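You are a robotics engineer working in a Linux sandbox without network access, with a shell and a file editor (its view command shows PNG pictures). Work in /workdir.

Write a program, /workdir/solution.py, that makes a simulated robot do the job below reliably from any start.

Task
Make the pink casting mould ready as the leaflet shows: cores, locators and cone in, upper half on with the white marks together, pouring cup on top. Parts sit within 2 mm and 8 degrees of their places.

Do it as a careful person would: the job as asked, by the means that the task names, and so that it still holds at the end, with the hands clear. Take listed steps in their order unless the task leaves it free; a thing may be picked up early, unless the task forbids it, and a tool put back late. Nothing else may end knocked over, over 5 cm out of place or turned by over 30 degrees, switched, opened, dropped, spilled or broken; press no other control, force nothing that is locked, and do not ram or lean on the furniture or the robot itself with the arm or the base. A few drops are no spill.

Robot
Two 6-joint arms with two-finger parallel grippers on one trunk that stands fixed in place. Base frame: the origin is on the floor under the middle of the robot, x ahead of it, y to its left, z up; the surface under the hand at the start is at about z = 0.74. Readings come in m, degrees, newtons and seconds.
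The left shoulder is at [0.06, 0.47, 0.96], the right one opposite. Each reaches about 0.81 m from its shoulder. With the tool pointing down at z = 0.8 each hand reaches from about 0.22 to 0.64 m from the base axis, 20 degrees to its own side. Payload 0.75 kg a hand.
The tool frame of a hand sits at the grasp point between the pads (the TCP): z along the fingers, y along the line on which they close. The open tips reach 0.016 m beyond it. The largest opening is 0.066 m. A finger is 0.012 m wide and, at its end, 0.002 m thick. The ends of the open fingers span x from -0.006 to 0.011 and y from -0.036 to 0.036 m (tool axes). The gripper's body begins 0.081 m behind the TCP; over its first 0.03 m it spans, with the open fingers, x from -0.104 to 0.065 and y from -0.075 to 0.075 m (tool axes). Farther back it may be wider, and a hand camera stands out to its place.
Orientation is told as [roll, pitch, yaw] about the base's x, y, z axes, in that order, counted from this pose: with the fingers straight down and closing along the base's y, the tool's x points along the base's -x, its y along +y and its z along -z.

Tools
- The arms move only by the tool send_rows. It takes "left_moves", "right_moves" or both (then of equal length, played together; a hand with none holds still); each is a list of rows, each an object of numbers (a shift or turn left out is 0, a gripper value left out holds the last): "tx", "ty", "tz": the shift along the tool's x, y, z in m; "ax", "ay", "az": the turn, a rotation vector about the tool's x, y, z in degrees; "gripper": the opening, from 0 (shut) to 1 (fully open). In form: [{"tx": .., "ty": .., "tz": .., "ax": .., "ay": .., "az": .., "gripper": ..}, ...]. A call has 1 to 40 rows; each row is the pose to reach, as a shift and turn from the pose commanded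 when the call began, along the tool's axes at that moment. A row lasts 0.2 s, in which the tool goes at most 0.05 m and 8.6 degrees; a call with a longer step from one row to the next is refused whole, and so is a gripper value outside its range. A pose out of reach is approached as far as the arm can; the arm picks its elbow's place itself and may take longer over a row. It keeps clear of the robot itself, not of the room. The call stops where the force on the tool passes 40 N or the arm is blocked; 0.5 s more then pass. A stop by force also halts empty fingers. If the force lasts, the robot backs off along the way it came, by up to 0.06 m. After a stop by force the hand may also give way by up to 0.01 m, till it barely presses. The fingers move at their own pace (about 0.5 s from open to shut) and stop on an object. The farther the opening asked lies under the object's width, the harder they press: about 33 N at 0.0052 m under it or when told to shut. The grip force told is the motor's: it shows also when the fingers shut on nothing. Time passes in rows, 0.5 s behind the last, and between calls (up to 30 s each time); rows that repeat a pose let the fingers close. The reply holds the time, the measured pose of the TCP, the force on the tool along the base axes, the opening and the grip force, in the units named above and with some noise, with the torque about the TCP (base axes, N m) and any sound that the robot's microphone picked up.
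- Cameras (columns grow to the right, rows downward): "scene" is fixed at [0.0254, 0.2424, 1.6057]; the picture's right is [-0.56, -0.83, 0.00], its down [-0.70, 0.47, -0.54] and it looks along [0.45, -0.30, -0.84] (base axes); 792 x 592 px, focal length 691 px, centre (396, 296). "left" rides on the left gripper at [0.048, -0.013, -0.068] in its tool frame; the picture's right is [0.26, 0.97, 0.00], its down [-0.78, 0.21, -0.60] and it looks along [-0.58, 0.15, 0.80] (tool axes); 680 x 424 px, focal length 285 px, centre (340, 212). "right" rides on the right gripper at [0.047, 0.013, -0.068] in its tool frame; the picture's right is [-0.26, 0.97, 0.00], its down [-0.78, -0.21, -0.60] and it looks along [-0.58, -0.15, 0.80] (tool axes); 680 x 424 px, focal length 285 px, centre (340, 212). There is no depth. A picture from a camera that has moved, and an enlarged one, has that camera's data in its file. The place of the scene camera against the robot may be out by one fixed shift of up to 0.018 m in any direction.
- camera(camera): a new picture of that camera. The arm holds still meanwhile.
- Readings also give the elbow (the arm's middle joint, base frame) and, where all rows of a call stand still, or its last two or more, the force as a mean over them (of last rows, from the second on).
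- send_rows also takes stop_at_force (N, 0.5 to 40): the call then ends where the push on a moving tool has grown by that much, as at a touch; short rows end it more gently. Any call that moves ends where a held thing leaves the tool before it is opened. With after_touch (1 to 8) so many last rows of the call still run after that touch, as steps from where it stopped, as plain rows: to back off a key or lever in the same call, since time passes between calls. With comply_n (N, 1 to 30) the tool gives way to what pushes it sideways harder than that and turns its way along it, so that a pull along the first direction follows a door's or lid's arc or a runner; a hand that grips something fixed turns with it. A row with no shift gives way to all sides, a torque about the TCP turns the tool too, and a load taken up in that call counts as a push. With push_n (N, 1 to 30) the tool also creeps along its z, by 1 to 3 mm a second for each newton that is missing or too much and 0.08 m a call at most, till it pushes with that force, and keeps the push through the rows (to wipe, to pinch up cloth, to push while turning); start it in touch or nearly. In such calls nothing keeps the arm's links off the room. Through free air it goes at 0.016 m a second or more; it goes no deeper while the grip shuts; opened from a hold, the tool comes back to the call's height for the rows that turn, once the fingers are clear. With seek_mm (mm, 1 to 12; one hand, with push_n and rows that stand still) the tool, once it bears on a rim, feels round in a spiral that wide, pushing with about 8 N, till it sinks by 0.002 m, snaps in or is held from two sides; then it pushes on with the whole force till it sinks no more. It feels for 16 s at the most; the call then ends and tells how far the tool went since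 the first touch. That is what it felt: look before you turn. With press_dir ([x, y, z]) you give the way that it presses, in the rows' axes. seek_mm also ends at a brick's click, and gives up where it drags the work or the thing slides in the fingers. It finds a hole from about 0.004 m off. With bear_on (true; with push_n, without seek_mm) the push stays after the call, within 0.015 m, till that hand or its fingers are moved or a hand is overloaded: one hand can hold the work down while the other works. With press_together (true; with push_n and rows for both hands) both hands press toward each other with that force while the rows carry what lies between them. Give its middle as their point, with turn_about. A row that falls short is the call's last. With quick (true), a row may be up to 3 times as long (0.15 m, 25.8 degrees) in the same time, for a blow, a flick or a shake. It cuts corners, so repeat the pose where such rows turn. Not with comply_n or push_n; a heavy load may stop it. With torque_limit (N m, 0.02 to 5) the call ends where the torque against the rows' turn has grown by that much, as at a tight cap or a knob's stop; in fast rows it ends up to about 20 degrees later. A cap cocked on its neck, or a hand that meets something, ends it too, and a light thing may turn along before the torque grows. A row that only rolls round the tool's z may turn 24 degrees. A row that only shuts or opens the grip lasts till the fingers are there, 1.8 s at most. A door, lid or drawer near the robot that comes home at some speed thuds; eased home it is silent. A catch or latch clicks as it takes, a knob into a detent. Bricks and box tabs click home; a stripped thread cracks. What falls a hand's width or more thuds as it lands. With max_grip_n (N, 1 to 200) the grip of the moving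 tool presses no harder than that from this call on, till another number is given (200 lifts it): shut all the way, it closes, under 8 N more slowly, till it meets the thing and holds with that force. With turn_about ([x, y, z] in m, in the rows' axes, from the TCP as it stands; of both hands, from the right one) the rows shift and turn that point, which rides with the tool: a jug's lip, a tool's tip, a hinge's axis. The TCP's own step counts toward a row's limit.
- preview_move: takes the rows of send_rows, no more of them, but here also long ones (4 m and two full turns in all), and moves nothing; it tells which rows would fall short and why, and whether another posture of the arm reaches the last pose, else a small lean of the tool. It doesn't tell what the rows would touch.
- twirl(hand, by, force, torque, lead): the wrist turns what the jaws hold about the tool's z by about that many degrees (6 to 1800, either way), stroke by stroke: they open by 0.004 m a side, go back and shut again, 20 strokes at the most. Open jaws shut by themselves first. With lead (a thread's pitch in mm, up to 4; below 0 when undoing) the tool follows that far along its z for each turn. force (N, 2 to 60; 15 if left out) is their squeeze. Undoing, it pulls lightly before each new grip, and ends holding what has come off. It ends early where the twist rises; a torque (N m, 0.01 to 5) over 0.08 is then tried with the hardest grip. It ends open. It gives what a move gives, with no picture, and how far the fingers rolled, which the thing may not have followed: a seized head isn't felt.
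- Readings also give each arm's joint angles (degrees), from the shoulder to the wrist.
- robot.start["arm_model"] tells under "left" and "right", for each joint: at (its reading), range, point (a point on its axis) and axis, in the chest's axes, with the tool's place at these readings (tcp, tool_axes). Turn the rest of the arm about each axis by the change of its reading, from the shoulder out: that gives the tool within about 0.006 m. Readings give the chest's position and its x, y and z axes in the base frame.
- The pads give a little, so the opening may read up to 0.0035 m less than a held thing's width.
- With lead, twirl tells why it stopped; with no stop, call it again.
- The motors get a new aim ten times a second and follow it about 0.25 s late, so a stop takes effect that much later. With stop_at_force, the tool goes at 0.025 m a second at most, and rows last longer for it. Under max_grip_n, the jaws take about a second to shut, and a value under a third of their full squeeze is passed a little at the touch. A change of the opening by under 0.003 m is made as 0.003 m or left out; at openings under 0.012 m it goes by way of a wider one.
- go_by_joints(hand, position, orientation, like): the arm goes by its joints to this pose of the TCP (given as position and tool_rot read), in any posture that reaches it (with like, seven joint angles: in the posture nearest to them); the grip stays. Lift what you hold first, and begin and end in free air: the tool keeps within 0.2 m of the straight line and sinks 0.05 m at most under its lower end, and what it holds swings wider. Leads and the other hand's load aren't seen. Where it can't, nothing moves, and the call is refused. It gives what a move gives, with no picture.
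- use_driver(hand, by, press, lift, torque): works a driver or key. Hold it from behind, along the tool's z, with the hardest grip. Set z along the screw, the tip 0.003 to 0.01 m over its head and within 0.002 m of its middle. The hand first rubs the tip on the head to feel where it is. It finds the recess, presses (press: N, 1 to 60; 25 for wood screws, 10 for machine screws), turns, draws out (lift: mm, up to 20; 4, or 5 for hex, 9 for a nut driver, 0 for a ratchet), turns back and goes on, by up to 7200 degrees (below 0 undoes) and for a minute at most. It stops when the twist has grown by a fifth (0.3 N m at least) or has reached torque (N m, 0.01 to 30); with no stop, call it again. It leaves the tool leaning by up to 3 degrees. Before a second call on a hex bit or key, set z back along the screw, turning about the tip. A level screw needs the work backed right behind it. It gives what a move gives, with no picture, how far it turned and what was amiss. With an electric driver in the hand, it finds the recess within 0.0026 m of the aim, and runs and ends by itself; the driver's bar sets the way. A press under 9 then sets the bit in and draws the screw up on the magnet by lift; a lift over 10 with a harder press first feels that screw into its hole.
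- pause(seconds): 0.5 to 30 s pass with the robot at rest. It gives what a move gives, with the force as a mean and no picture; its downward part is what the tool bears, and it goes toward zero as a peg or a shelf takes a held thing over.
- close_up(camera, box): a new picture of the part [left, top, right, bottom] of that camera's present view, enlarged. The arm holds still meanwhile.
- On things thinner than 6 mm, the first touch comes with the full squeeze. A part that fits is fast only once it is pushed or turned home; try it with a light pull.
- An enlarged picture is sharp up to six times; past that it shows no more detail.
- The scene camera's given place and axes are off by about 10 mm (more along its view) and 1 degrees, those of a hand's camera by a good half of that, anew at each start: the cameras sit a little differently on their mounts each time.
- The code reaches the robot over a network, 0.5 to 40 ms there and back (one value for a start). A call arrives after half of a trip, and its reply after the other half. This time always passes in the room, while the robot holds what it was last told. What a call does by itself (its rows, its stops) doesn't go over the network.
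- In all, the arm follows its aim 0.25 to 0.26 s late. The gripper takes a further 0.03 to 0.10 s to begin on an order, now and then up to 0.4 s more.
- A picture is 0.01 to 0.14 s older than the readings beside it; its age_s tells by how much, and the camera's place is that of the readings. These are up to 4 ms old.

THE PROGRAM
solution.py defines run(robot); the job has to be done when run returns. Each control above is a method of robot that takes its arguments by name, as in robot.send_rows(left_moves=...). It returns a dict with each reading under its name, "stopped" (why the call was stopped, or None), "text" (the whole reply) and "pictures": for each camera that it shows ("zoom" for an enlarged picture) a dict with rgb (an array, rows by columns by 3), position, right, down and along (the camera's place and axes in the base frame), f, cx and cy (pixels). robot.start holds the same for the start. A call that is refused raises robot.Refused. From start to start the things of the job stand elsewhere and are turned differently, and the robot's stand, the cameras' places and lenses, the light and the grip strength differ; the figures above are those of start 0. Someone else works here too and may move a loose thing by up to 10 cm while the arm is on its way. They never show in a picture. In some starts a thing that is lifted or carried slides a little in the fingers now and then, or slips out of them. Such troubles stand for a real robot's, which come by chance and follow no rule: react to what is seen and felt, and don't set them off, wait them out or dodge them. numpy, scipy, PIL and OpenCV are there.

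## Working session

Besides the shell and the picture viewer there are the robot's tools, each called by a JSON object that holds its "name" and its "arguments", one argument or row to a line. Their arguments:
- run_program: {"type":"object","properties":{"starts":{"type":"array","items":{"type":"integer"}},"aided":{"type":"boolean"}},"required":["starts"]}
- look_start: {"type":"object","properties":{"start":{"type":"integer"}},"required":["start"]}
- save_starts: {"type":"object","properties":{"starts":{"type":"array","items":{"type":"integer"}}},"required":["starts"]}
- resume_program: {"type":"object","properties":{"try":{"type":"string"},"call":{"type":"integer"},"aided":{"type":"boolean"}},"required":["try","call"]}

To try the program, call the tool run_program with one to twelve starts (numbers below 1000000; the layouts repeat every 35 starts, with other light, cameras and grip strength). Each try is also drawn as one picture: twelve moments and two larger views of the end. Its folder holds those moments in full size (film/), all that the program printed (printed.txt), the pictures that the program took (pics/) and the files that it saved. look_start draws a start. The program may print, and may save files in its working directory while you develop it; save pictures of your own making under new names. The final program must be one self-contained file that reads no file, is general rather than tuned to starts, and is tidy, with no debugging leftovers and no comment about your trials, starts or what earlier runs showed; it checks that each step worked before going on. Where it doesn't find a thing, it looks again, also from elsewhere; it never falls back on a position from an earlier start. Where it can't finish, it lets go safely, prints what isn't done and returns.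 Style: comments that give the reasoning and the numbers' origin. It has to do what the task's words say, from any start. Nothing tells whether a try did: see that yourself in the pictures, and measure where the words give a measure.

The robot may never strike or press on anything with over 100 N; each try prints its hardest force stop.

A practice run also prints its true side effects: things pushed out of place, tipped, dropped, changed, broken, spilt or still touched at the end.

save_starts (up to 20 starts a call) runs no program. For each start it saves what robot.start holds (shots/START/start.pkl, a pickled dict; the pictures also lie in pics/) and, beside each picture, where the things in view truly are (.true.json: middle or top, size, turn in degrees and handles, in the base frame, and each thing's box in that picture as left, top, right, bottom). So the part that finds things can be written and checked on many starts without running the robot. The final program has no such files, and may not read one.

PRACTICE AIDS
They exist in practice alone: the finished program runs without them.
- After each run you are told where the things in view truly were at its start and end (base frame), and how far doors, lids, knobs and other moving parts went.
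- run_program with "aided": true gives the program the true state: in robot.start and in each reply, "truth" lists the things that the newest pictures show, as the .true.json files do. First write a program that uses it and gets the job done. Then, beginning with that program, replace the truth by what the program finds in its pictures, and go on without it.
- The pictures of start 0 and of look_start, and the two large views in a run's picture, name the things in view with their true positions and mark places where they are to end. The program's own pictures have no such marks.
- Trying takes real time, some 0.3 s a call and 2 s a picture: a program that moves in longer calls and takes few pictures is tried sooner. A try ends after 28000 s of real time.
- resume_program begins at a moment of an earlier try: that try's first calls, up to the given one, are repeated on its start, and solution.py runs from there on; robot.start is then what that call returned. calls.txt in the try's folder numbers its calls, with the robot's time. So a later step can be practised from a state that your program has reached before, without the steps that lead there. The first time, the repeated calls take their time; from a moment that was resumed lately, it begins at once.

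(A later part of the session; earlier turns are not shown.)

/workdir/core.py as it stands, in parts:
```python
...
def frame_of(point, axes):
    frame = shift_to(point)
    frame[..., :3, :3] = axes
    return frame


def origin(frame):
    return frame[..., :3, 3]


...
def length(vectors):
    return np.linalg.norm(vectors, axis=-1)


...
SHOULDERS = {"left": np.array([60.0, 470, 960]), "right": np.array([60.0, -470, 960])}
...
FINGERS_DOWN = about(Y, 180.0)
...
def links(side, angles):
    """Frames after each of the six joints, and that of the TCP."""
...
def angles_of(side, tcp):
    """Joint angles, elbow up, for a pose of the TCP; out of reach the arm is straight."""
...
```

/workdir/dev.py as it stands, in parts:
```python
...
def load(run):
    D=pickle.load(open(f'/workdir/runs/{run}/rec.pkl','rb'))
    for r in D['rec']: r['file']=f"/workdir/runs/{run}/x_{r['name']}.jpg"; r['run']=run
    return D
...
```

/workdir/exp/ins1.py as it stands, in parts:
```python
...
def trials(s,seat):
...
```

```bash
cd /workdir && cat src/b_shapes.py src/c_wparts.py
```

```text
# ---------------------------------------------------------------------------
# Shapes, as measured in enlarged pictures. A part's frame lies in the middle of
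# its foot, with z towards its top.
# ---------------------------------------------------------------------------

TABLE_TOP, BOARD_TOP, MOULD_TOP = 740.0, 752.0, 772.0
MOULD_RADIUS, MOULD_THICKNESS = 89.8, 20.0


class Solid:
    """A stack of rings, with points along its edges to compare with a picture."""

    def __init__(self, rings, spacing=1.2):
        rings = np.asarray(rings, float)
        self.corners = rings.reshape(-1, 3)
        beside = np.roll(rings, -1, 1)
        walls = unit(np.cross(beside[1:] - rings[:-1], rings[1:] - beside[:-1]))
        lid = np.tile([0, 0, 1.0], (1, rings.shape[1], 1))
        faces = np.concatenate([-lid, walls, lid])
        # Each edge, by its two ends and the normals of the two faces that meet in it.
        around = np.stack([rings, beside, faces[:-1], faces[1:]], -2).reshape(-1, 4, 3)
        along = np.stack([rings[:-1], rings[1:], walls, np.roll(walls, 1, 1)], -2).reshape(-1, 4, 3)
        edges = np.concatenate([around, along])
        span = edges[:, 1] - edges[:, 0]
        counts = np.maximum(np.round(length(span) / spacing), 1).astype(int)
        share = np.concatenate([(np.arange(count) + 0.5) / count for count in counts])
        which = np.repeat(np.arange(len(edges)), counts)
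        self.points = edges[which, 0] + share[:, None] * span[which]
        self.spans = span[which] / counts[which, None]
        self.faces = edges[which, 2:]
        self.sharp = angle_between(self.faces[:, 0], self.faces[:, 1]) > 43

    def outline(self, eye):
        """The edge points that show from there: the silhouette and the sharp creases."""
        facing = (self.faces * (eye - self.points)[:, None]).sum(-1) > 0
        shown = (facing[:, 0] != facing[:, 1]) | (facing[:, 0] & self.sharp)
        return self.points[shown], self.spans[shown]


class Assembly:
    """Several solids that are fitted as one."""

    def __init__(self, solids):
        self.solids = solids
        self.corners = np.concatenate([solid.corners for solid in solids])

    def outline(self, eye):
        return map(np.concatenate, zip(*(solid.outline(eye) for solid in self.solids)))


class Above:
    """What shows of a solid that is sunk in a hole up to this height."""

    def __init__(self, solid, height):
        self.solid, self.height, self.corners = solid, height, solid.corners

    def outline(self, eye):
        points, spans = self.solid.outline(eye)
        return points[points[:, Z] > self.height], spans[points[:, Z] > self.height]


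class Turned(Solid):
    """A body of revolution from its (radius, height) pairs, perhaps with a bore in its top."""

    def __init__(self, profile, bore=None):
        self.radii, self.heights = np.array(profile, float).T
        top, widest = self.heights[-1], self.radii.max()
        self.hollow = bore is not None
        if self.hollow:
            profile = [*profile, (bore, top + 0.01), (bore, top - 1.5)]
        circle = level(np.linspace(0, 360, 32 if widest < 20 else 96, endpoint=False))
        super().__init__([circle * radius + [0, 0, height] for radius, height in profile],
                         1.2 if widest < 20 else 3)

    def outline(self, eye):
        points, spans = super().outline(eye)
        if not self.hollow:
            return points, spans
        # The two hollow parts are not convex, so they hide some of their own edges.
        sights = points[:, None] + unit(eye - points)[:, None] * np.geomspace(0.6, 60, 16)[:, None]
        inside = ((length(sights[..., :2]) < np.interp(sights[..., Z], self.heights, self.radii) - 0.4)
                  & (sights[..., Z] > 0.1) & (sights[..., Z] < self.heights[-1] - 0.1)).any(1)
        return points[~inside], spans[~inside]


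def finger(side, gap, back):
    """The last `back` mm of one finger. The hand's frame lies between the two tips."""
    tip = np.array([[-5, 0, 0], [5, 0, 0], [5, 1.5, 0], [-5, 1.5, 0.0]])
    at_25 = np.array([[-13, 2.2, -25], [10.5, 2.2, -25], [10.5, 11.7, -25], [-13, 12, -25.0]])
    rings = np.array([tip + (at_25 - tip) * back / 25, tip]) + [0, gap / 2, 0]
    return (rings * [1, side, 1])[:, ::side]


ROUND_HOLES = [(56.0, bearing) for bearing in (0, 90, 180, 270)]
DROP_HOLES = [(52.0, bearing) for bearing in (45, 135, 225, 315)]
LOCATOR_HOLES = [(77.0, bearing) for bearing in (20, 160, 250)]
DROP_SECTION = np.vstack([6.53 * level(np.arange(-120, 121, 40.0)), [[-11.5, 0.8, 0], [-11.5, -0.8, 0]]])


class Kind:
    """A kind of part: its shape, where it goes, and how it can rest and be held.

    seats: its places in the lower half's frame. grip_height: where the fingers take it, high
    enough to leave them over the hole. rests: the (lean, spin) pairs in which it lies still.
    keyed: its heading matters. two_ended: both ends are alike.
    """

    def __init__(self, name, solid, holes, depth, grip_height, rests=(), keyed=False,
                 two_ended=False):
        self.name, self.solid, self.depth = name, solid, depth
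        self.seats = [about(Z, float(bearing)) @ shift(out, 0, -depth) for out, bearing in holes]
        self.rests, self.keyed, self.two_ended = [(0, 0), *rests], keyed, two_ended
        self.grip_height = grip_height
        self.height = solid.corners[:, Z].max()
        self.radius = length(solid.corners[:, :2]).max()
        self.middle = np.array([0, 0, self.height / 2])
        self.blocks = [solid.corners]

    def flipped(self, frame):
        return frame @ shift(z=self.height) @ about(X, 180.0)

    def rest_of(self, frame, within=6):
        """The lean of the resting pose that the frame is near to, or None."""
        tips = [tip for tip, _ in self.rests] + [180] * self.two_ended
        nearest = min(tips, key=lambda tip: abs(tip - lean(frame)))
        return nearest if abs(nearest - lean(frame)) < within else None

    def resting(self, point, yaw, tip, spin=0.0):
        """The frame of such a part, tipped over and spun, that rests on this point."""
        turned = about(Z, yaw) @ about(Y, np.asarray(tip, float)) @ about(Z, np.asarray(spin, float))
        turned = turned @ shift_to(-self.middle)
        lowest = carry(turned, self.solid.corners)[..., Z].min(-1)
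        return shift_to(point) @ shift(z=-lowest) @ turned


DOME = [(6.95 * np.cos(angle), 13 + 6.95 * np.sin(angle)) for angle in np.radians([0, 18, 36, 54, 72, 86])]
CONE = Kind("cone", Turned([(12, 0), (13, 1), (13, 13.9), (2, 24)]), [(0, 0)], 6, 12.5,
            [(90, 0), (137, 0)])
DROP = Kind("drop core", Solid([DROP_SECTION * size + [0, 0, height]
                                for size, height in ((0.8, 0), (1, 2.1), (1, 19.9), (0.8, 22))]),
            DROP_HOLES, 10, 17, [(90, spin) for spin in (20, -20, 60, -60, 100, -100, 120.6, -120.6)],
            keyed=True, two_ended=True)
ROUND = Kind("round core", Turned([(5.6, 0), (7, 2.3), (7, 19.7), (5.6, 22)]), ROUND_HOLES,
             10, 17, [(90, 0)], two_ended=True)
LOCATOR = Kind("locator", Turned([(6, 0), (6.95, 1), *DOME]), LOCATOR_HOLES, 6, 12.3, [(90, 0)])
UPPER = Kind("upper half", Turned([(MOULD_RADIUS, 0), (MOULD_RADIUS, 20), (21.7, 20.01), (21.7, 42)], 13.3),
             [(0, 0)], 0, 31, keyed=True)
CUP = Kind("pouring cup", Turned([(10.8, 0), (11.8, 1), (11.8, 14), (16, 14.01), (16, 16), (26, 36),
                                  (26, 46)], 24), [(0, 0)], -28, 41, [(67, 0), (180, 0)])
DISC = Turned([(MOULD_RADIUS, 0), (MOULD_RADIUS, MOULD_THICKNESS)])
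UPPER.blocks = [DISC.corners, UPPER.solid.corners[UPPER.solid.corners[:, Z] > MOULD_THICKNESS]]
INSERTS = [CONE, DROP, ROUND, LOCATOR]
LEAFLET_ORDER = [*INSERTS, UPPER, CUP]


# ---------------------------------------------------------------------------
# Recognising a part from close by
# ---------------------------------------------------------------------------

UNSEEN, WOOD, PINK, BRASS, DARK, GREY, WHITE, OTHER = range(8)
# Log brightness, log red over green and log green over blue of the bench's wood.
USUAL_WOOD = np.array([4.75, 0.18, 0.35])


def colours(view):
    """The colour class of each pixel, taken relative to the wood, which cancels a colour cast."""
    rgb = blurred(view.rgb.astype(np.float32), 0.8)
    red, green, blue = np.moveaxis(np.log(rgb + 6), -1, 0)
    tones = np.dstack([green, red - green, green - blue])
    woody = (abs(tones - USUAL_WOOD) < [0.8, 0.1, 0.15]).all(-1) & (view.free > 0)
    wood = np.median(tones[woody], 0) if woody.mean() > 0.03 else USUAL_WOOD
    light, redder, yellower = np.moveaxis(tones - wood, -1, 0)
    neutral = (abs(redder + 0.13) < 0.13) & (abs(yellower + 0.3) < 0.18)
    classes = {UNSEEN: view.free == 0, PINK: pinkness(rgb) > 0,
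               BRASS: (yellower > 0.25) & (redder > -0.12), DARK: light < -1.2 + 0.5 * neutral,
               GREY: neutral & (light < 0), WHITE: neutral,
               WOOD: (abs(redder) < 0.11) & (abs(yellower) < 0.25)}
    return np.select(list(classes.values()), list(classes), OTHER).astype(np.uint8)


def shrunk(mask, pixels):
    return cv2.distanceTransform(mask.astype(np.uint8), cv2.DIST_L2, 5) > pixels


def grown(mask, pixels):
    return ~shrunk(~mask, pixels)


def opened(mask, pixels):
    """The mask without what is thinner than twice that."""
    return grown(shrunk(mask, pixels), pixels)


class Patch:
    """The patch of brass, steel or black nearest to a point; its area is 0 if there is none."""

    def __init__(self, view, point):
        labels, scale, self.view, self.area = colours(view), view.scale(point), view, 0.0
        pixel, nearest = view.pixels(point), 22 * scale
        near = view.cover(point[None], 44 * scale) > 0
        for family in ([BRASS], [DARK, GREY, WHITE]):
            mask = opened(np.isin(labels, family) & near, 1.2 * scale).astype(np.uint8)
            count, numbers, stats, middles = cv2.connectedComponentsWithStats(mask)
            for number in range(1, count):
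                area = stats[number, cv2.CC_STAT_AREA] / scale**2
                distance = length(middles[number] - pixel) - 0.25 * np.sqrt(area) * scale
                if area > 35 and distance < nearest:
                    nearest, self.area, self.mask = distance, area, numbers == number
                    self.sight = view, view.rays(middles[number])
        if self.area:
            self.shares = np.bincount(labels[self.mask], minlength=8) / self.mask.sum()

    def kinds(self):
        """What it may be. The limits are wide, as polished sides take on the wood's colour."""
        dark = self.shares[DARK]
        if self.shares[BRASS]:
            return [DROP]
        fitting = {LOCATOR: self.area < 450 and dark > 0.15, ROUND: self.area < 450 and dark < 0.5,
                   CONE: 150 < self.area < 900 and dark < 0.5, CUP: self.area > 600}
        return [kind for kind in fitting if fitting[kind]]

    def share_inside(self, kind, frame):
        corners = carry(frame, kind.solid.corners)
        return self.view.cover(corners, self.view.scale(origin(frame)))[self.mask].mean()


def meeting_point(sights, point):
    """Where these (view, ray) pairs meet; along a single ray it stays near the point."""
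    across = [np.eye(3) - np.outer(ray, ray) for _, ray in sights]
    pull = sum(part @ (view.eye - point) for part, (view, _) in zip(across, sights))
    return point + np.linalg.solve(sum(across) + 0.01 * np.eye(3), pull)


def guesses(kind, point):
    """Frames for each way in which such a part may stand, lean or lie, with its top at the point."""
    for tip, spin in [*kind.rests, (35, 0)]:
        yaws = np.arange(0, 180 if kind.two_ended and tip == 90 else 360, 22.5)
        for yaw in yaws if tip % 180 or kind.keyed else [0.0]:
            frame = kind.resting(np.zeros(3), yaw, tip, spin)
            corners = carry(frame, kind.solid.corners)
            top = corners[corners[:, Z] > (0 if kind is DROP else 0.55) * corners[:, Z].max() - 1]
            yield shift_to(point - (top.min(0) + top.max(0)) / 2) @ frame


def recognise(patches, point):
    """The kind, frame and score of the part that explains these patches best."""
    views = [patch.view for patch in patches]
    point = meeting_point([patch.sight for patch in patches], point)

    def fit(kind, frame, *search):
        frame, score = fit_solid(kind.solid, frame, views, *search)
        score *= np.mean([patch.share_inside(kind, frame) for patch in patches])
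        # Leaning on something is rarer than resting, which decides between like outlines.
        return kind, frame, score * (1 if kind.rest_of(frame) is not None else 0.9)

    best = (None, None, 0.0)
    for kind in {kind for patch in patches for kind in patch.kinds()}:
        wide = 5 if kind is CUP else 2.5
        fits = [fit(kind, frame, np.diag([wide, wide, wide, 6, 6, 6]), 2)
                for frame in guesses(kind, point)]
        for _, frame, _ in sorted(fits, key=lambda found: -found[2])[:6]:
            found = fit(kind, frame, np.diag([1, 1, 1, 5, 5, 5.0]), 6, 0.6)
            best = max(best, found, key=lambda found: found[2])
    return best


def spread_of(sideways, height, tilt, turn=0.0):
    """A freedom for fit_solid along and about the base's axes."""
    sizes = np.array([sideways, sideways, height, tilt, tilt, turn], float)
    return np.diag(sizes)[sizes > 0]


def turned_to_mark(views, frame):
    """The upper half's frame turned so that its x points at the white mark; None if not seen."""
    flat = flat_grid(90, 0.5)
    band = (length(flat) > 72) & (length(flat) < MOULD_RADIUS - 1.5)
    for view in views:
        image, shown = from_above(view, frame @ shift(z=MOULD_THICKNESS), 90, 0.5)
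        green = image[..., 1].astype(float)
        if not (band & shown).any():
            continue
        white = band & shown & (pinkness(image) < -0.1) & (green > 1.3 * np.median(green[band & shown]))
        # The mark is a triangle of 100 mm2, that is 400 of these cells.
        if 200 < white.sum() < 700:
            middle = np.median(flat[white], 0)
            near = band & (length(flat - middle) < 12)
            if shown[near].all() and white[near].sum() > 200:
                return frame @ about(Z, heading(flat[white & near].mean(0)))
    return None


def neck_pixel(view):
    """The steel ring on the upper half's neck, which shows as a hole of 1500 mm2 in the pink."""
    pink = (pinkness(blurred(view.rgb, 1)) > 0).astype(np.uint8)
    outlines, family = cv2.findContours(pink, cv2.RETR_CCOMP, cv2.CHAIN_APPROX_NONE)
    for number, outline in enumerate(outlines):
        if family[0, number, 3] >= 0 and len(outline) > 20:
            flat = view.on_plane(outline[:, 0], MOULD_TOP + 30)[:, :2].astype(np.float32)
            area, radius = cv2.contourArea(flat), cv2.minEnclosingCircle(flat)[1]
            if 950 < area < 2300 and area > 0.65 * np.pi * radius**2:
                return outline[:, 0].mean(0)
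    return None


def upper_half_under(views, neck):
    """The frame and score of the upper half whose neck ends at this point; it may lie aslant."""
    turns = [np.eye(4)] + [about(Z, yaw) @ about(Y, tilt) @ about(Z, -yaw)
                           for yaw, tilt in zip(*grid(np.arange(0, 360, 45.0), [7.0, 14.0]))]
    fits = [fit_solid(UPPER.solid, shift_to(neck) @ turn @ shift(z=-UPPER.height), views,
                      spread_of(2, 2, 2), 3) for turn in turns]
    frame, _ = max(fits, key=lambda fit: fit[1])
    return fit_solid(UPPER.solid, frame, views, spread_of(1, 1.5, 1), 5, 0.6)
```

```bash
cd /workdir && cat src/c_vision.py; cat exp/dbg.py
```

```text
# ---------------------------------------------------------------------------
# Pictures
# ---------------------------------------------------------------------------

def blurred(image, sigma):
    return cv2.GaussianBlur(image, (0, 0), sigma)


def sample(image, pixels, outside=0):
    pixels = np.asarray(pixels, np.float32)
    table = pixels.reshape(len(pixels), -1, 2)
    values = cv2.remap(image, table, None, cv2.INTER_LINEAR, borderValue=[outside] * 4)
    return values.reshape(pixels.shape[:-1] + image.shape[2:])


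def correlation(a, b):
    return ((a - a.mean()) * (b - b.mean())).mean() / (a.std() * b.std() + 1e-9) if len(a) else 0.0


class View:
    """A picture and where it was taken from; the camera's axes are right, down and along."""

    def __init__(self, picture, place):
        self.rgb = picture["rgb"]
        self.focal = picture["f"]
        self.middle = np.array([picture["cx"], picture["cy"]]) - 0.5
        self.place = place
        self.free = np.ones(self.rgb.shape[:2], np.uint8)
        self.edge_maps = {}

    @property
    def eye(self):
        return origin(self.place)

    def pixels(self, points):
        seen = (points - self.eye) @ self.place[:3, :3]
        return seen[..., :2] / np.maximum(seen[..., 2:], 1) * self.focal + self.middle

    def rays(self, pixels):
        slopes = (np.asarray(pixels) - self.middle) / self.focal
        return unit(np.concatenate([slopes, 1 + 0 * slopes[..., :1]], -1) @ self.place[:3, :3].T)

    def on_plane(self, pixels, height):
        rays = self.rays(pixels)
        return self.eye + rays * (height - self.eye[Z]) / np.minimum(rays[..., Z:], -1e-3)

    def scale(self, point):
        """Pixels to the millimetre at that point."""
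        return self.focal / np.maximum((point - self.eye) @ self.place[:3, Z], 1)

    def cover(self, corners, margin=0):
        """Mask of the pixels that the hull of these points covers."""
        mask = np.zeros_like(self.free)
        hull = cv2.convexHull(np.clip(self.pixels(corners), -2e4, 2e4).round().astype(np.int32))
        cv2.fillConvexPoly(mask, hull, 1)
        if margin >= 1:
            cv2.polylines(mask, [hull], True, 1, 2 * int(margin))
        return mask

    def hide(self, corners, margin):
        self.free = self.free & 1 - self.cover(corners, margin)

    def from_within(self, frame):
        """The same view with its place given in that frame."""
        view = copy.copy(self)
        view.place = inverse(frame) @ self.place
        return view

    def shows(self, points):
        return sample(self.free, self.pixels(points)) > 0

    def normals(self, points, spans):
        """Normals and lengths of small pieces of edge in the picture."""
        along = self.pixels(points + spans / 2) - self.pixels(points - spans / 2)
        return unit(np.stack([along[:, 1], -along[:, 0]], -1)), length(along)

    def slopes(self, points, normals, pivot):
        """How far each point goes along its normal for a nudge about the pivot, in pixels."""
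        seen = (points - self.eye) @ self.place[:3, :3]
        inward = -(normals * seen[:, :2]).sum(1) / seen[:, 2]
        pull = (np.c_[normals, inward] * self.focal / seen[:, 2:]) @ self.place[:3, :3].T
        return np.c_[pull, np.radians(np.cross(points - pivot, pull))]

    def edges(self, width):
        """Edge direction as a double-angle vector, of about the same size for faint and strong
        edges, since polished steel mirrors the wood and hardly stands out from it."""
        if 0 not in self.edge_maps:
            shades = np.log(blurred(self.rgb.astype(np.float32), 1.1) + 20)
            down, right = np.gradient(shades, axis=(0, 1))
            xx, yy, xy = (right * right).sum(2), (down * down).sum(2), (right * down).sum(2)
            around = blurred(xx + yy, 2.5) + 0.012**2
            self.edge_maps[0] = np.dstack([xx - yy, 2 * xy]) / around[..., None] / 2
        if width not in self.edge_maps:
            self.edge_maps[width] = blurred(self.edge_maps[0], width) * np.hypot(1, width / 1.2)
        return self.edge_maps[width]


# ---------------------------------------------------------------------------
# Fitting a solid to the edges in pictures
# ---------------------------------------------------------------------------

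TRIALS = np.random.default_rng(0).normal(size=(400, 6))


def edge_tables(solid, frame, views, pivot, reach):
    """For the outline's points: the edge strength along their normals, how a nudge moves
    them along that table, and their weights. `reach` is the search's width in mm."""
    tables, slopes, weights = [], [], []
    for view in views:
        points, spans = solid.outline(carry(inverse(frame), view.eye[None])[0])
        points, spans = carry(frame, points), spans @ frame[:3, :3].T
        shown = view.shows(points) if len(points) else []
        if np.sum(shown) < 5:
            continue
        points, spans = points[shown], spans[shown]
        normals, sizes = view.normals(points, spans)
        scale = view.scale(pivot)
        pitch = max(reach * scale / 20, 0.3)
        line = view.pixels(points)[:, None] + np.arange(-20, 21)[:, None] * pitch * normals[:, None]
        width = 0 if pitch < 0.8 else 2 ** int(np.log2(pitch * 1.5))
        doubled = np.c_[normals[:, 0]**2 - normals[:, 1]**2, 2 * normals[:, 0] * normals[:, 1]]
        tables.append((sample(view.edges(width), line) * doubled[:, None]).sum(-1).clip(-0.2, 1))
        slopes.append(view.slopes(points, normals, pivot) / pitch)
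        weights.append(sizes / scale)
    if not tables:
        return None
    return np.concatenate(tables), np.concatenate(slopes), np.concatenate(weights)


def fit_solid(solid, frame, views, freedom, rounds=5, shrink=0.5, caution=0.005):
    """Move the frame till the outline lies on edges; gives the frame and the share that does.

    Each row of `freedom` is a nudge, about the solid's middle, by which the frame may be off.
    Many nudges are tried at once, and the search then narrows around the best of them. Using up
    a row costs `caution` of the score, so the frame stays put in ways that the views don't show.
    """
    middle = shift_to(solid.corners.mean(0))
    pose, spread, score = frame @ middle, np.asarray(freedom, float), 0.0
    size = length(solid.corners - origin(middle)).max()
    in_rows, gone = np.linalg.pinv(spread), np.zeros(6)
    for _ in range(rounds):
        reach = 2.5 * length(np.sqrt((spread**2).sum(0)) * np.repeat([0.7, size / 100], 3))
        found = edge_tables(solid, pose @ inverse(middle), views, origin(pose), reach)
        if found is None:
            return frame, 0.0
        tables, slopes, weights = found
        starts = np.arange(len(tables)) * 41
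        best, width = np.zeros(6), spread
        for _ in range(3):
            steps = np.vstack([best, best + TRIALS[:, :len(width)] @ width])
            places = (steps @ slopes.T + 20.5).clip(0, 40).astype(int) + starts
            scores = tables.ravel()[places] @ weights / weights.sum()
            order = np.argsort(caution * length((gone + steps) @ in_rows)**2 - scores)
            best, score = steps[order[0]], scores[order[0]]
            rivals = steps[order[:12]] - best
            _, sizes, axes = np.linalg.svd(np.vstack([rivals, width]) / 4, False)
            width = (sizes[:, None] * axes)[:len(spread)]
        pose, spread, gone = nudged(pose, best), spread * shrink, gone + best
    return pose @ inverse(middle), score


# ---------------------------------------------------------------------------
# The lower half. Its frame lies in the middle of its top, with x towards the
# white mark. Its engraving gives the camera's place to about 0.1 mm.
# ---------------------------------------------------------------------------

WHITE_MARK = np.array([[77, -8, 0], [77, 8, 0], [89.5, 0, 0.0]])
RIM, RECESS, RAY = range(3)


def engraving():
    """Dark discs (middle, radius) and grooves (start, end, width, kind) in the top."""
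    discs, grooves, middle = [(np.zeros(3), 20.0)], [], np.zeros(3)
    for holes, radius in ((ROUND_HOLES, 11.1), (DROP_HOLES, 9.6), (LOCATOR_HOLES, 7.3)):
        discs += [(out * level(bearing), radius) for out, bearing in holes]
    for out, bearing in ROUND_HOLES + DROP_HOLES:
        grooves.append((middle, out * level(bearing), 3.7, RECESS))
    for out, bearing in DROP_HOLES:
        for angle in np.linspace(-140, 140, 19):
            start, reach = out * level(bearing), 19.5 + 4 * np.cos(np.radians(angle))
            grooves.append((start, start + reach * level(bearing + angle), 2.0, RAY))
    return discs, grooves


def engraved_depth(points):
    """How far inside the engraving these points lie; below zero outside it."""
    discs, grooves = engraving()
    depths = [radius - length(points - middle) for middle, radius in discs]
    for start, end, width, _ in grooves:
        share = ((points - start) @ (end - start) / length(end - start)**2).clip(0, 1)
        depths.append(width / 2 - length(points - start - share[..., None] * (end - start)))
    return np.max(depths, 0)


def engraving_edges():
    """Points on the edges, their normals towards the brighter side, and their kinds."""
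    discs, grooves = engraving()
    circle = level(np.arange(0, 360, 3.0))
    edges = [(MOULD_RADIUS * way, -way, RIM) for way in circle]
    for middle, radius in discs:
        circle = level(np.linspace(0, 360, int(2.4 * radius), endpoint=False))
        edges += [(middle + radius * way, way, RECESS) for way in circle if radius != 9.6]
    for start, end, width, kind in grooves:
        way = unit(end - start)
        for out in (13, length(end - start) - 1.5) if kind == RAY else np.arange(23, 44, 4.5):
            for normal in level(heading(way) + np.array([-90, 90])):
                edges.append((start + out * way + width / 2 * normal, normal, kind))
    points, normals, kinds = map(np.array, zip(*edges))
    open_side = engraved_depth(points + 0.8 * normals) < -0.3
    return points[open_side], normals[open_side], kinds[open_side]


def flat_grid(half, pitch):
    steps = np.arange(-half, half + pitch / 2, pitch)
    return np.stack([*np.meshgrid(steps, steps), np.zeros((len(steps),) * 2)], -1)


ENGRAVING_EDGES = engraving_edges()
DISC_PICTURE = (MOULD_RADIUS + 0.5 - length(flat_grid(100, 1))).clip(0, 1).astype(np.float32)
ENGRAVING_PICTURE = (engraved_depth(flat_grid(100, 1)) + 0.5).clip(0, 1).astype(np.float32)


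def pinkness(rgb):
    """Above zero on the mould: more red over green than wood or brass has."""
    shades = np.log(rgb.astype(np.float32) + 6)
    red, yellow = shades[..., 0] - shades[..., 1], shades[..., 1] - shades[..., 2]
    return np.minimum(red - 0.3, red - yellow - 0.08)


def from_above(view, frame, half, pitch):
    """The frame's x-y plane as seen from above, and where the picture shows it."""
    pixels = view.pixels(carry(frame, flat_grid(half, pitch)))
    return sample(blurred(view.rgb, 0.7), pixels), sample(view.free, pixels) > 0


def match_engraving(view, frame, span, turns):
    """The best place and turn of the engraving near the frame, to a millimetre or two."""
    image, shown = from_above(view, frame, 100 + span, 1)
    pink = (pinkness(image) > 0) & (image[..., 0] > 25) & shown
    red = image[..., 0].astype(np.float32) * pink
    bright = cv2.dilate(cv2.blur(red, (3, 3)), np.ones((31, 31), np.uint8))
    dark = ((bright - red) / (bright + 1) / 0.4).clip(0, 1) * pink
    other = ~pink & shown & (image[..., 0] > 90)
    outline = cv2.matchTemplate((1.0 * pink - other).astype(np.float32), DISC_PICTURE - 0.5,
                                cv2.TM_CCORR)
    pattern = blurred((dark - 0.25 * pink).astype(np.float32), 1.5)
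    matches = []
    for turn in turns:
        template = cv2.warpAffine(ENGRAVING_PICTURE - 0.25 * DISC_PICTURE,
                                  cv2.getRotationMatrix2D((100, 100), -float(turn), 1), (201, 201))
        scores = cv2.matchTemplate(pattern, template, cv2.TM_CCORR) + outline / 6
        _, score, _, (column, row) = cv2.minMaxLoc(scores)
        matches.append((score, column - span, row - span, turn))
    _, x, y, turn = max(matches)
    return frame @ shift(x, y) @ about(Z, float(turn))


def track_engraving(view, frame, reaches=(5, 4, 3, 1.5, 0.8, 0.6)):
    """The lower half's frame and its covariance from the edges near a guess, or None."""
    image = blurred(view.rgb, 0.6).astype(np.float32)
    shade, pink = image[..., 0] - 0.5 * image[..., 1], pinkness(image)
    along = np.linspace(-1, 1, 25)
    for reach in reaches:
        # The rays stand 3 mm apart, so they join in only once the guess is close.
        marks, outward, kinds = ENGRAVING_EDGES
        used = ((kinds != RAY) | (reach < 1)) & view.shows(carry(frame, marks))
        if used.sum() < 40:
            return None
        marks, outward, kinds = marks[used], outward[used] @ frame[:3, :3].T, kinds[used]
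        points = carry(frame, marks)
        pixels = view.pixels(points)
        normals, _ = view.normals(points, np.cross(frame[:3, Z], outward))
        scales = ((view.pixels(points + 0.1 * outward) - pixels) * normals).sum(1) * 10
        normals, scales = normals * np.sign(scales)[:, None], abs(scales)
        half = np.maximum(scales * reach, 1.5)
        line = pixels[:, None] + (half[:, None] * along)[..., None] * normals[:, None]
        ahead = 0.75 * normals[:, None]
        high, low = sample(shade, line + ahead), sample(shade, line - ahead)
        on_pink = ((sample(pink, line + 2 * ahead) > 0) & (sample(view.free, line) > 0)
                   & ((sample(pink, line - 2 * ahead) > 0) | (kinds == RIM)[:, None]))
        rise = high - low
        rows, peak = np.arange(len(rise)), (rise * on_pink * (1 - 0.3 * along**2)).argmax(1)
        peak = peak.clip(1, 23)
        before, top, after = (rise[rows, peak + step] for step in (-1, 0, 1))
        between = (0.5 * (before - after) / np.minimum(before - 2 * top + after, -1e-6)).clip(-1, 1)
        found = (on_pink[rows, peak] & (top >= np.maximum(before, after))
                 & (top > 0.04 * (high + low + 10)[rows, peak]) & ((kinds != RAY) | (scales > 0.9)))
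        if found.sum() < 30:
            return None
        targets = (pixels + (half * (along[peak] + between / 12))[:, None] * normals)[found]
        for _ in range(4):
            points = carry(frame, marks[found])
            misses = ((view.pixels(points) - targets) * normals[found]).sum(1)
            slopes = view.slopes(points, normals[found], origin(frame))
            weighted = slopes.T / (1 + (misses / (0.2 * half[found]))**2)
            certainty = weighted @ slopes + np.diag([1e-3] * 3 + [1e-2] * 3)
            frame = nudged(frame, -np.linalg.solve(certainty, weighted @ misses))
    close = (abs(misses) < np.maximum(0.6, 0.25 * scales[found])).sum()
    if close < max(40, 0.25 * (used.sum() - ((kinds == RAY) & (scales <= 0.9)).sum())):
        return None
    return frame, np.linalg.inv(certainty)


def mark_evidence(view, frame):
    """How well the white mark and the locator holes, which break the symmetry, fit the frame."""
    spots = [out * level(bearing) for out, bearing in LOCATOR_HOLES] + [WHITE_MARK.mean(0)]
    points = carry(frame, np.array(spots))
    beside = carry(frame, np.array([carry(about(Z, 11.0), spot[None])[0] for spot in spots]))
    green = blurred(view.rgb[..., 1], 1).astype(np.float32) + 6
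    ratio = np.log(sample(green, view.pixels(points), 1) / sample(green, view.pixels(beside), 1))
    return ((ratio * [-1, -1, -1, 1] / 0.4).clip(-1, 1) - 0.5) @ (view.shows(points) * 1.0)


def pink_discs(view):
    """Middles of the two places in the picture that look most like a mould half."""
    table = shift(450, -50, MOULD_TOP)
    image, shown = from_above(view, table, 500, 4)
    pink = (pinkness(image) > 0) & (image[..., 0] > 25) & shown
    disc = cv2.resize(DISC_PICTURE, (51, 51), interpolation=cv2.INTER_AREA)
    votes = cv2.filter2D((pink - 0.7 * (shown & ~pink)).astype(np.float32), -1, disc / disc.sum())
    middles = []
    for _ in range(2):
        _, share, _, (column, row) = cv2.minMaxLoc(votes)
        if share > 0.25:
            middles.append(origin(table) + [4 * column - 500, 4 * row - 500, 0])
        cv2.circle(votes, (column, row), 35, 0, -1)
    return middles


def find_lower_half(view):
    """The lower half's frame and covariance, wherever in the picture it is, or None."""
    for middle in pink_discs(view):
        found = track_engraving(view, match_engraving(view, shift_to(middle), 30, range(0, 90, 5)))
        if found:
            quarters = [found[0] @ about(Z, 90.0 * quarter) for quarter in range(4)]
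            evidence = [mark_evidence(view, frame) for frame in quarters]
            if np.diff(sorted(evidence))[-1] > 0.6:
                return track_engraving(view, quarters[np.argmax(evidence)], (1.5, 0.8, 0.6))
    return None
import pickle, time, traceback, functools
np.set_printoptions(precision=1,suppress=True,linewidth=200)
REC=[]; MOVES=[]; G=dict(n=0,truth=[],off=np.zeros(3)); LOG=open('log.txt','w',buffering=1)
KN={'drop core':DROP,'round core':ROUND,'domed locator':LOCATOR,'spreader cone':CONE,'upper mould half':UPPER,'pouring cup':CUP}
def log(*a): print('%4d'%G['n'],*a,file=LOG)
def say(*a):
    log(*a); G['said']=G.get('said',0)+1
    if G['said']<8 or a[0].startswith(('END','Trace','OUT')): print(G['n'],' '.join(map(str,a))[:(900 if a[0].startswith('Trace') else 90)])
BUDGET=1000
class OutOfCalls(Exception): pass
class Spy:
    def __init__(s,r): s.r=r; s.start=r.start; s.Refused=r.Refused
    def __getattr__(s,n):
        f=getattr(s.r,n)
        def g(**k):
            try: r=f(**k)
            except s.r.Refused as e: say('REFUSED',n,e); raise
            G['n']+=1
            if G['n']>BUDGET: raise OutOfCalls()
            if r.get('stopped'): say('STOPPED',n,r['stopped'])
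            extra=[l for l in r.get('text','').split('\n') if n in('send_rows','go_by_joints') and not l.startswith(('clock','left_','right_','chest','left joints allow','right joints allow')) and 'stops so far' not in l]
            if extra: log('TEXT',extra)
            if 'truth' in r and r.get('pictures'): G['truth']=r['truth']
            return r
        return g
def wrap(owner,name):
    def deco(f):
        old=getattr(owner,name) if owner else globals()[name]
        def new(*a,**k): return f(old,*a,**k)
        setattr(owner,name,new) if owner else globals().__setitem__(name,new)
    return deco
def true_of(part):
    T=[t for t in G['truth'] if KN.get(t['name']) is part.kind]
    for t in G['truth']:
        if t['name']=='lower mould half' and 'offset' not in G and G['job'].scene.bench.board is not None: G['offset']=origin(G['job'].scene.mould)-np.array(t['centre'])*1000-[0,0,10]
    if not T: return ''
    t=min(T,key=lambda t:length(np.array(t['centre'])*1000-part.middle))
    return 'TRUE %s t%s'%(np.array(t['centre'])*1000+G.get('offset',0)-part.middle,t['tilt'])
def desc(p): return '%s %s lean %.0f'%(p.kind.name,p.middle.round(),lean(p.frame))
@wrap(Arm,'picture')
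def _(old,s,*a):
    v=old(s,*a); n=G['n']; cv2.imwrite(f'x_{n}.jpg',v.rgb[...,::-1],[cv2.IMWRITE_JPEG_QUALITY,95,cv2.IMWRITE_JPEG_SAMPLING_FACTOR,cv2.IMWRITE_JPEG_SAMPLING_FACTOR_444])
    REC.append(dict(name=n,f=v.focal,cx=v.middle[0]+.5,cy=v.middle[1]+.5,place=v.place,hand=s.hand,gap=s.gap,side=s.side,angles=s.angles,truth=G['truth'],fits=[],mould=s.calibration.mould())); v.rec=REC[-1]; return v
@wrap(Arm,'follow')
def _(old,s,path,*a,**k):
    b=s.angles; old(s,path,*a,**k); MOVES.append(dict(n=G['n'],side=s.side,before=b,goal=path[-1],aim=s.aim,got=s.angles,way=s.way,load=s.load,force=s.reply[s.side+'_wrist_force'],free=k.get('free',True)))
@wrap(Arm,'restate_aim')
def _(old,s): (say if G['n']>2 else log)('restate',s.side,s.aim-s.angles); old(s)
@wrap(Arm,'find_mount')
def _(old,s): r=old(s); log('mount',s.side,'%.2f'%r[0],step_between(usual_mount(s.side),r[1])); return r
@wrap(Calibration,'learn')
def _(old,s,side,angles,m,sp):
    e=step_between(s.mould(),m); r=old(s,side,angles,m,sp); (log if r else say)('  learn',side,e,r); return r
@wrap(Scene,'sight_mould')
def _(old,s,a,v):
    r=old(s,a,v); v.rec['seen']=r if r is None else inverse(v.place)@r
    if r is None: log('  mould not seen')
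    return r
@wrap(Scene,'survey')
def _(old,s,p,*a):
    log('survey',len(p),a); old(s,p,*a); m={k.name:s.missing(k) for k in LEAFLET_ORDER if s.missing(k)}; (say if m else log)('missing',m)
    if 'scene' not in G: G['scene']=1; pickle.dump((s.calibration.state,s.bench.fixed.astype(np.float16),np.packbits(s.bench.bare),s.bench.board,[(p.kind.name,p.frame) for p in s.loose]),open('scene.pkl','wb'))
@wrap(Scene,'examine')
def _(old,s,p): log('examine',p); old(s,p)
@wrap(None,'recognise')
def _(old,P,p):
    r=old(P,p); log('  recognise',r[0] and desc(Part(*r[:2])),'%.2f'%r[2],r[0] and true_of(Part(*r[:2])))
    for q in P:
        if r[0]: q.view.rec['fits'].append((r[0].name,inverse(q.view.place)@r[1]))
    return r
@wrap(None,'fit_solid')
def _(old,solid,frame,views,*a):
    r=old(solid,frame,views,*a); G.setdefault('fits',[]).append((r,frame,views)); del G['fits'][:-3]; return r
def note_fit(kind,frame,view): view.rec['fits'].append((kind.name,inverse(view.place)@frame))
@wrap(Scene,'confirm')
def _(old,s,a,p):
    r=old(s,a,p); (f,sc),_,V=G['fits'][-1]; note_fit(p.kind,f,V[0]); (log if r else say)('  confirm',p.kind.name,'%.2f'%sc,r is not None,step_between(p.frame,f),true_of(Part(p.kind,f))); return r
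@wrap(Scene,'lose')
def _(old,s,p): (log if p.kind in(UPPER,CUP) else say)('LOSE',desc(p)); old(s,p)
@wrap(Job,'pick')
def _(old,s,p,h):
    log('PICK',desc(p),s.arm.side,'tilt %.0f'%(180-lean(h)),'camdown' if h[2,0]<0 else 'camup','roll %.0f'%np.degrees(np.arcsin(h[2,1])),'width %.1f'%s.width,'PINCH' if s.stages is None else ''); old(s,p,h); log('  gap',s.arm.gap)
@wrap(Job,'see_held')
def _(old,s,*a):
    b=s.held; r=old(s,*a); m=shift_to(b.kind.middle); note_fit(b.kind,s.arm.hand@s.held.frame,G['fits'][-1][2][0])
    log('  held %.2f %.2f %.2f'%tuple(x[0][1] for x in G['fits'][-3:]),step_between(b.frame@m,s.held.frame@m),'gap %.1f'%s.arm.gap,true_of(s.held.carried_by(s.arm.hand))); return r
@wrap(Job,'gripping')
def _(old,s):
    r=old(s)
    if not r: say('NO GRIP gap %.1f'%s.arm.gap)
    return r
@wrap(Job,'can_put')
def _(old,s,g):
    r=old(s,g)
    if not r: say('CANNOT PUT')
    return r
@wrap(Arm,'set_load')
def _(old,s,m):
    if s.load: log('  load offsets',(s.calibration.state[:28]-s.calibration.unloaded[0])*10,s.lag*10)
    old(s,m)
@wrap(Arm,'swing_in')
def _(old,s,foot,mouth,end):
    n=G['n']; a=carry(s.hand,foot[None])[0]-mouth; old(s,foot,mouth,end); log('  swing from',a,'calls',G['n']-n)
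@wrap(Job,'enter')
def _(old,s,g,v):
    G['tries']+=1; b=s.held; r=old(s,g,v); T=true_of(s.held.carried_by(s.arm.hand))
    log('  down',r,step_between(g,s.arm.hand@b.frame)[:3],step_between(g,s.arm.hand@s.held.frame),s.arm.reply[s.arm.side+'_wrist_force'],T); return r
@wrap(None,'upper_half_under')
def _(old,V,neck):
    f,sc=old(V,neck); log('  upper',origin(f),'lean %.1f score %.2f'%(lean(f),sc),true_of(Part(UPPER,f)))
    for v in V: note_fit(UPPER,f,v)
    return f,sc
@wrap(Scene,'sight_closed_mould')
def _(old,s,v):
    m=s.mould; r=old(s,v); (f,sc)=max((x[0] for x in G['fits'][-2:] if x[2][0] is v),key=lambda x:x[1]); log('  closed %.2f'%sc,step_between(m,f)[:3]); note_fit(UPPER,f,v); return r
@wrap(Scene,'inspect')
def _(old,s): log('inspect'); G['insp']=1; r=old(s); G['insp']=0; log('inspected',r,len(s.seated)); return r
@wrap(Job,'set_down')
def _(old,s,g): log('SET DOWN',desc(Part(s.held.kind,g)),'tilt %.0f'%(180-lean(s.hand_for(g,0)))); r=old(s,g); log('  at',step_between(g,r.frame)); return r
@wrap(Job,'set_aside')
def _(old,s): say('ASIDE',s.held.kind.name); return old(s)
@wrap(Job,'insert')
def _(old,s,seat):
    h=s.hand_for(s.scene.mould@seat,0); log('INSERT',s.held.kind.name,origin(seat),'tilt %.0f'%(180-lean(h)),'camdown' if h[2,0]<0 else 'camup'); G['tries']=0; k=s.held.kind; old(s,seat); G.setdefault('all',[]).append(k.name[0]+str(G['tries']))
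@wrap(Arm,'settle')
def _(old,s,h,*a): e=step_between(h,s.hand); n=G['n']; old(s,h,*a); log('  settle',e[:3],'->',step_between(h,s.hand),G['n']-n)
@wrap(None,'is_seated')
def _(old,p,V):
    r=old(p,V); (a,_,_),(b,_,_)=G['fits'][-2:]
    for v in V: note_fit(p.kind,a[0],v)
    (log if r or G.get('insp') else say)('  seated',p.kind.name,r,'%.2f %.2f'%(a[1],b[1]),'%.1f %.1f'%(p.misfit(a[0]),p.misfit(b[0])),true_of(p.carried_by(G['job'].scene.mould))); return r
@wrap(Job,'__init__')
def _(old,s,r): G['job']=s; old(s,r)
@wrap(None,'run')
def _(old,robot):
    t=time.time(); c=time.process_time()
    try: old(Spy(robot))
    except OutOfCalls: say('OUT OF CALLS')
    except Exception: say(traceback.format_exc())
    pickle.dump(dict(rec=REC,moves=MOVES),open('rec.pkl','wb'))
    say('END %.0fs cpu %.0fs pics %d'%(time.time()-t,time.process_time()-c,len(REC)),*G.get('all',[]))
```

```bash
cd /workdir && cat exp/ins1.py; ls runs | tail -30; cat py; ./py -c "
import pickle,glob
for f in sorted(glob.glob('runs/015_*/trials.pkl'))[:1]:
    d=pickle.load(open(f,'rb')); print(type(d), d.keys() if isinstance(d,dict) else len(d))
    r=d['raw'] if isinstance(d,dict) else None
    print(len(r)); print(r[100])
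"
```

```text
# insertion trials without letting go
TR=[]; RAW=[]
@wrap(Arm,'read')
def _(old,s,r):
    old(s,r); RAW.append((G['n'],s.side,{k:r[k] for k in r if k.startswith(s.side)}))
rng=np.random.default_rng(int(time.time()))
def aim_wrist(self,foot,mouth):
    for tries_left in range(3,-1,-1):
        slopes, miss = self.slopes(foot), mouth - carry(self.hand, foot[None])[0]
        step = np.linalg.solve(slopes.T @ slopes + np.diag(RELUCTANCE), slopes.T @ miss)
        swing = step * SHOULDER
        if length(slopes @ swing - miss) < 0.5 or not tries_left: break
        self.follow((self.angles + step - swing)[None])
    res=slopes@swing-miss
    swing -= 3.5 / slopes[Z, 1] * SHOULDER
    self.follow(self.angles + np.array([0.25, 0.5, 0.75, 1, 1])[:, None] * swing,free=False)
    return res
def trials(s,seat):
    scene,arm,kind=s.scene,s.arm,s.held.kind; entry=ENTRIES[kind]
    s.carry_over(scene.mould@seat,max(kind.depth,entry)+22); s.see_mould()
    for k in range(12):
        T=dict(kind=kind.name,side=arm.side,n=G['n'],k=k); method='seek' if k%2 else 'dither'; T['method']=method
        if not s.gripping(): s.held=None; return
        arm.line(arm.swung_up(s.hand_for(scene.mould@seat,entry),5),5); s.see_held(); mould=s.see_mould()
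        goal=(scene.mould if mould is None else mould)@seat; m0=scene.mould
        if not s.can_put(goal): break
        hover=arm.swung_up(s.hand_for(goal,entry),5); miss=step_between(arm.hand,hover)
        if length(miss[:3]*[1,1,0.8])>2.5 or length(miss[3:])>1.2: arm.line(hover,3)
        off=level(rng.uniform(0,360))*rng.uniform(0,1)**.5*2.2; T['off']=off; T['hand']=arm.hand; T['held']=s.held.frame; T['goal']=goal
        foot=origin(s.held.frame); at=lambda:carry(arm.hand,foot[None])[0]-origin(goal)
        T['res']=aim_wrist(arm,foot,origin(goal)+[0,0,entry-.5]+off); T['first']=at(); T['f1']=arm.reply[arm.side+'_wrist_force']; T['steps']=[]
        view=arm.picture(origin(goal),70); T['pic']=G['n']
        if T['first'][Z]>entry-3:
            if method=='seek':
                d=tcp_of(arm.side,arm.aim)[:3,:3].T@DOWN; t0=arm.reply['clock']
                arm.read(arm.robot.send_rows(**{arm.side+'_moves':[{},{}]},push_n=4,seek_mm=4,press_dir=d.tolist()))
                T['steps'].append(at()); T['text']=[l for l in arm.reply['text'].split('\n') if not l.startswith(('clock','left','right','chest'))]; T['dt']=arm.reply['clock']-t0
                arm.aim=arm.angles+(arm.lag_terms(arm.angles,SHOULDER)*arm.lag).sum(-1); arm.restate_aim()
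            else:
                base=arm.aim; J=arm.slopes(foot); P=np.linalg.solve(J.T@J+np.diag([4,1000,4,.05,.05,1000]),J.T); ph=rng.uniform(0,360)
                for rho in (2.5,3.5,4.5,5.5):
                    arm.send(list(base+(rho*level(ph+np.arange(0,361,30.)))@P.T)+[base]); T['steps'].append(at()); ph+=120
                    if at()[Z]<min(entry-2.5,T['first'][Z]-1.2): break
        arm.line(s.hand_for(goal,-1),2.5,free=False); T['end']=at(); b=s.held; s.see_held(entry); T['seen']=s.height_over(goal); T['slid']=step_between(b.frame,s.held.frame)
        T['ok']=max(T['end'][Z],T['seen'])<min(entry-2,3); T['moved']=step_between(m0,scene.mould)
        log('TRIAL',kind.name,method,T['ok'],'off',off[:2],'res',T['res'][:2],'first',T['first'],[x for x in T['steps']],'end',T['end'],'slid',T['slid'],T.get('text',''),T.get('dt',''))
        TR.append(T)
        if k==11 and T['ok']: s.let_go(); return scene.seated.append(Part(kind,seat))
        arm.line(shift(z=entry+8-at()[Z])@arm.hand,4)
    arm.line(shift(z=30)@arm.hand,5); s.put_away()
Job.insert=trials
def work(s):
    s.scene.prepare(); s.scene.map_bench()
    for kind in (DROP,ROUND,CONE):
        s.scene.loose=[p for p in s.scene.loose]
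        try:
            keep=s.scene.loose; n=len(TR)
            for _ in range(6):
                if len(TR)>n and not s.held: break
                s.deliver() if s.held else s.fetch(kind)
        except (Blocked,GivenUp) as e: say('EXC',e); break
    pickle.dump(dict(trials=TR,raw=RAW),open('trials.pkl','wb'))
    say('END',[(m,sum(t['ok'] for t in TR if t['method']==m),sum(t['method']==m for t in TR)) for m in('seek','dither')])
Job.work=work
010_start2
010_start23
010_start31
010_start34
011_start18
011_start31
012_start2
012_start3
013_start12
013_start16
013_start18
013_start2
013_start23
013_start3
013_start31
013_start5
013_start7
013_start8
014_start12
014_start18
014_start2
014_start3
015_start12
015_start16
015_start18
015_start29
015_start3
015_start4
015_start7
015_start8
#!/bin/bash
cd /workdir; PYTHONPATH=/workdir:$PYTHONPATH exec python "$@"
<class 'dict'> dict_keys(['trials', 'raw'])
361
(161, 'left', {'left_position': [0.4219, 0.0055, 0.8107], 'left_tool_rot': [2.7, -4.9, -39.1], 'left_wrist_force': [3.2, -4.9, -0.2], 'left_ft_torque': [0.1, 0.11, 0.01], 'left_finger_gap': 0.0115, 'left_gripper_force': 31.2, 'left_joint angles': [53.4, 56.1, 0.0, 47.1, -4.1, 72.8, 15.4], 'left_elbow': [0.228, 0.2431, 1.0782], "left joints allow a turn about the tool's z of": [190.0, -160.0]})
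```

```bash
cd /workdir && cat > exp/raw1.py <<'E'
import pickle,glob
from core import *
from scipy.optimize import least_squares
np.set_printoptions(precision=3,suppress=True,linewidth=200)
for f in sorted(glob.glob('runs/015_*/trials.pkl'))[:3]:
    R=pickle.load(open(f,'rb'))['raw']
    for side in('left','right'):
        A=[];J=[];E=[];P=[]
        for n,s,r in R:
            if s!=side: continue
            turn = Rotation.from_euler("xyz", r[f"{side}_tool_rot"], degrees=True).as_matrix()
            tcp = frame_of(1000 * np.array(r[f"{side}_position"]), turn) @ FINGERS_DOWN
            A.append(angles_of(side,tcp)); J.append(np.delete(r[side+'_joint angles'],2)); E.append(1000*np.array(r[side+'_elbow'])); P.append(tcp)
        A,J,E,P=map(np.array,(A,J,E,P))
        if len(A)<20: continue
        # relation joint reading vs IK
        out=[]
        for j in range(6):
            c=np.polyfit(J[:,j],A[:,j],1); out.append((c.round(3).tolist(),round(float((A[:,j]-np.polyval(c,J[:,j])).std()),3)))
        print(f,side,len(A),out)
        el=origin(links(side,A)[2]); print('  elbow resid mean',(E-el).mean(0),'sd',(E-el).std(0), 'radius',length(E-SHOULDERS[side]).mean(),length(E-SHOULDERS[side]).std())
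E
./py exp/raw1.py
```

```text
runs/015_start12/trials.pkl left 335 [([-1.0, 0.003], 0.034), ([0.999, -0.075], 0.052), ([0.998, -89.753], 0.091), ([-0.998, 0.008], 0.077), ([0.999, 0.027], 0.084), ([-1.0, -0.054], 0.086)]
  elbow resid mean [ 0.053 -0.043 -0.267] sd [0.332 0.321 0.394] radius 305.8768535112156 0.32291968529155557
runs/015_start12/trials.pkl right 26 [([1.0, -0.017], 0.027), ([1.0, -0.114], 0.033), ([1.0, -89.88], 0.06), ([0.997, -0.006], 0.041), ([0.999, 0.042], 0.05), ([1.0, 0.038], 0.034)]
  elbow resid mean [ 0.014  0.03  -0.143] sd [0.304 0.246 0.298] radius 305.87059686100696 0.2826640554809732
runs/015_start16/trials.pkl left 245 [([-1.0, 0.009], 0.033), ([0.999, -0.093], 0.049), ([0.998, -89.704], 0.084), ([-1.0, 0.013], 0.08), ([1.0, 0.002], 0.088), ([-1.0, -0.026], 0.087)]
  elbow resid mean [ 0.057 -0.035 -0.302] sd [0.296 0.325 0.381] radius 305.86550320464664 0.29163574732922154
runs/015_start16/trials.pkl right 33 [([1.0, 0.01], 0.042), ([0.999, -0.102], 0.041), ([0.999, -89.842], 0.067), ([0.998, 0.0], 0.049), ([1.0, 0.033], 0.053), ([1.0, 0.026], 0.058)]
  elbow resid mean [ 0.073  0.089 -0.221] sd [0.332 0.356 0.359] radius 305.85145400752606 0.30928504603661805
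runs/015_start18/trials.pkl left 309 [([-1.0, -0.011], 0.031), ([0.999, -0.092], 0.045), ([0.999, -89.796], 0.075), ([-0.998, 0.0], 0.068), ([0.999, 0.041], 0.076), ([-1.0, -0.044], 0.07)]
  elbow resid mean [ 0.017 -0.062 -0.241] sd [0.326 0.326 0.35 ] radius 305.8553934808298 0.32250091799864605
runs/015_start18/trials.pkl right 152 [([1.0, -0.005], 0.033), ([1.0, -0.111], 0.044), ([1.0, -89.921], 0.064), ([0.999, -0.027], 0.048), ([1.0, 0.069], 0.066), ([1.0, 0.037], 0.045)]
  elbow resid mean [ 0.07  -0.038 -0.159] sd [0.276 0.32  0.342] radius 305.861804502542 0.31450734460487967
```

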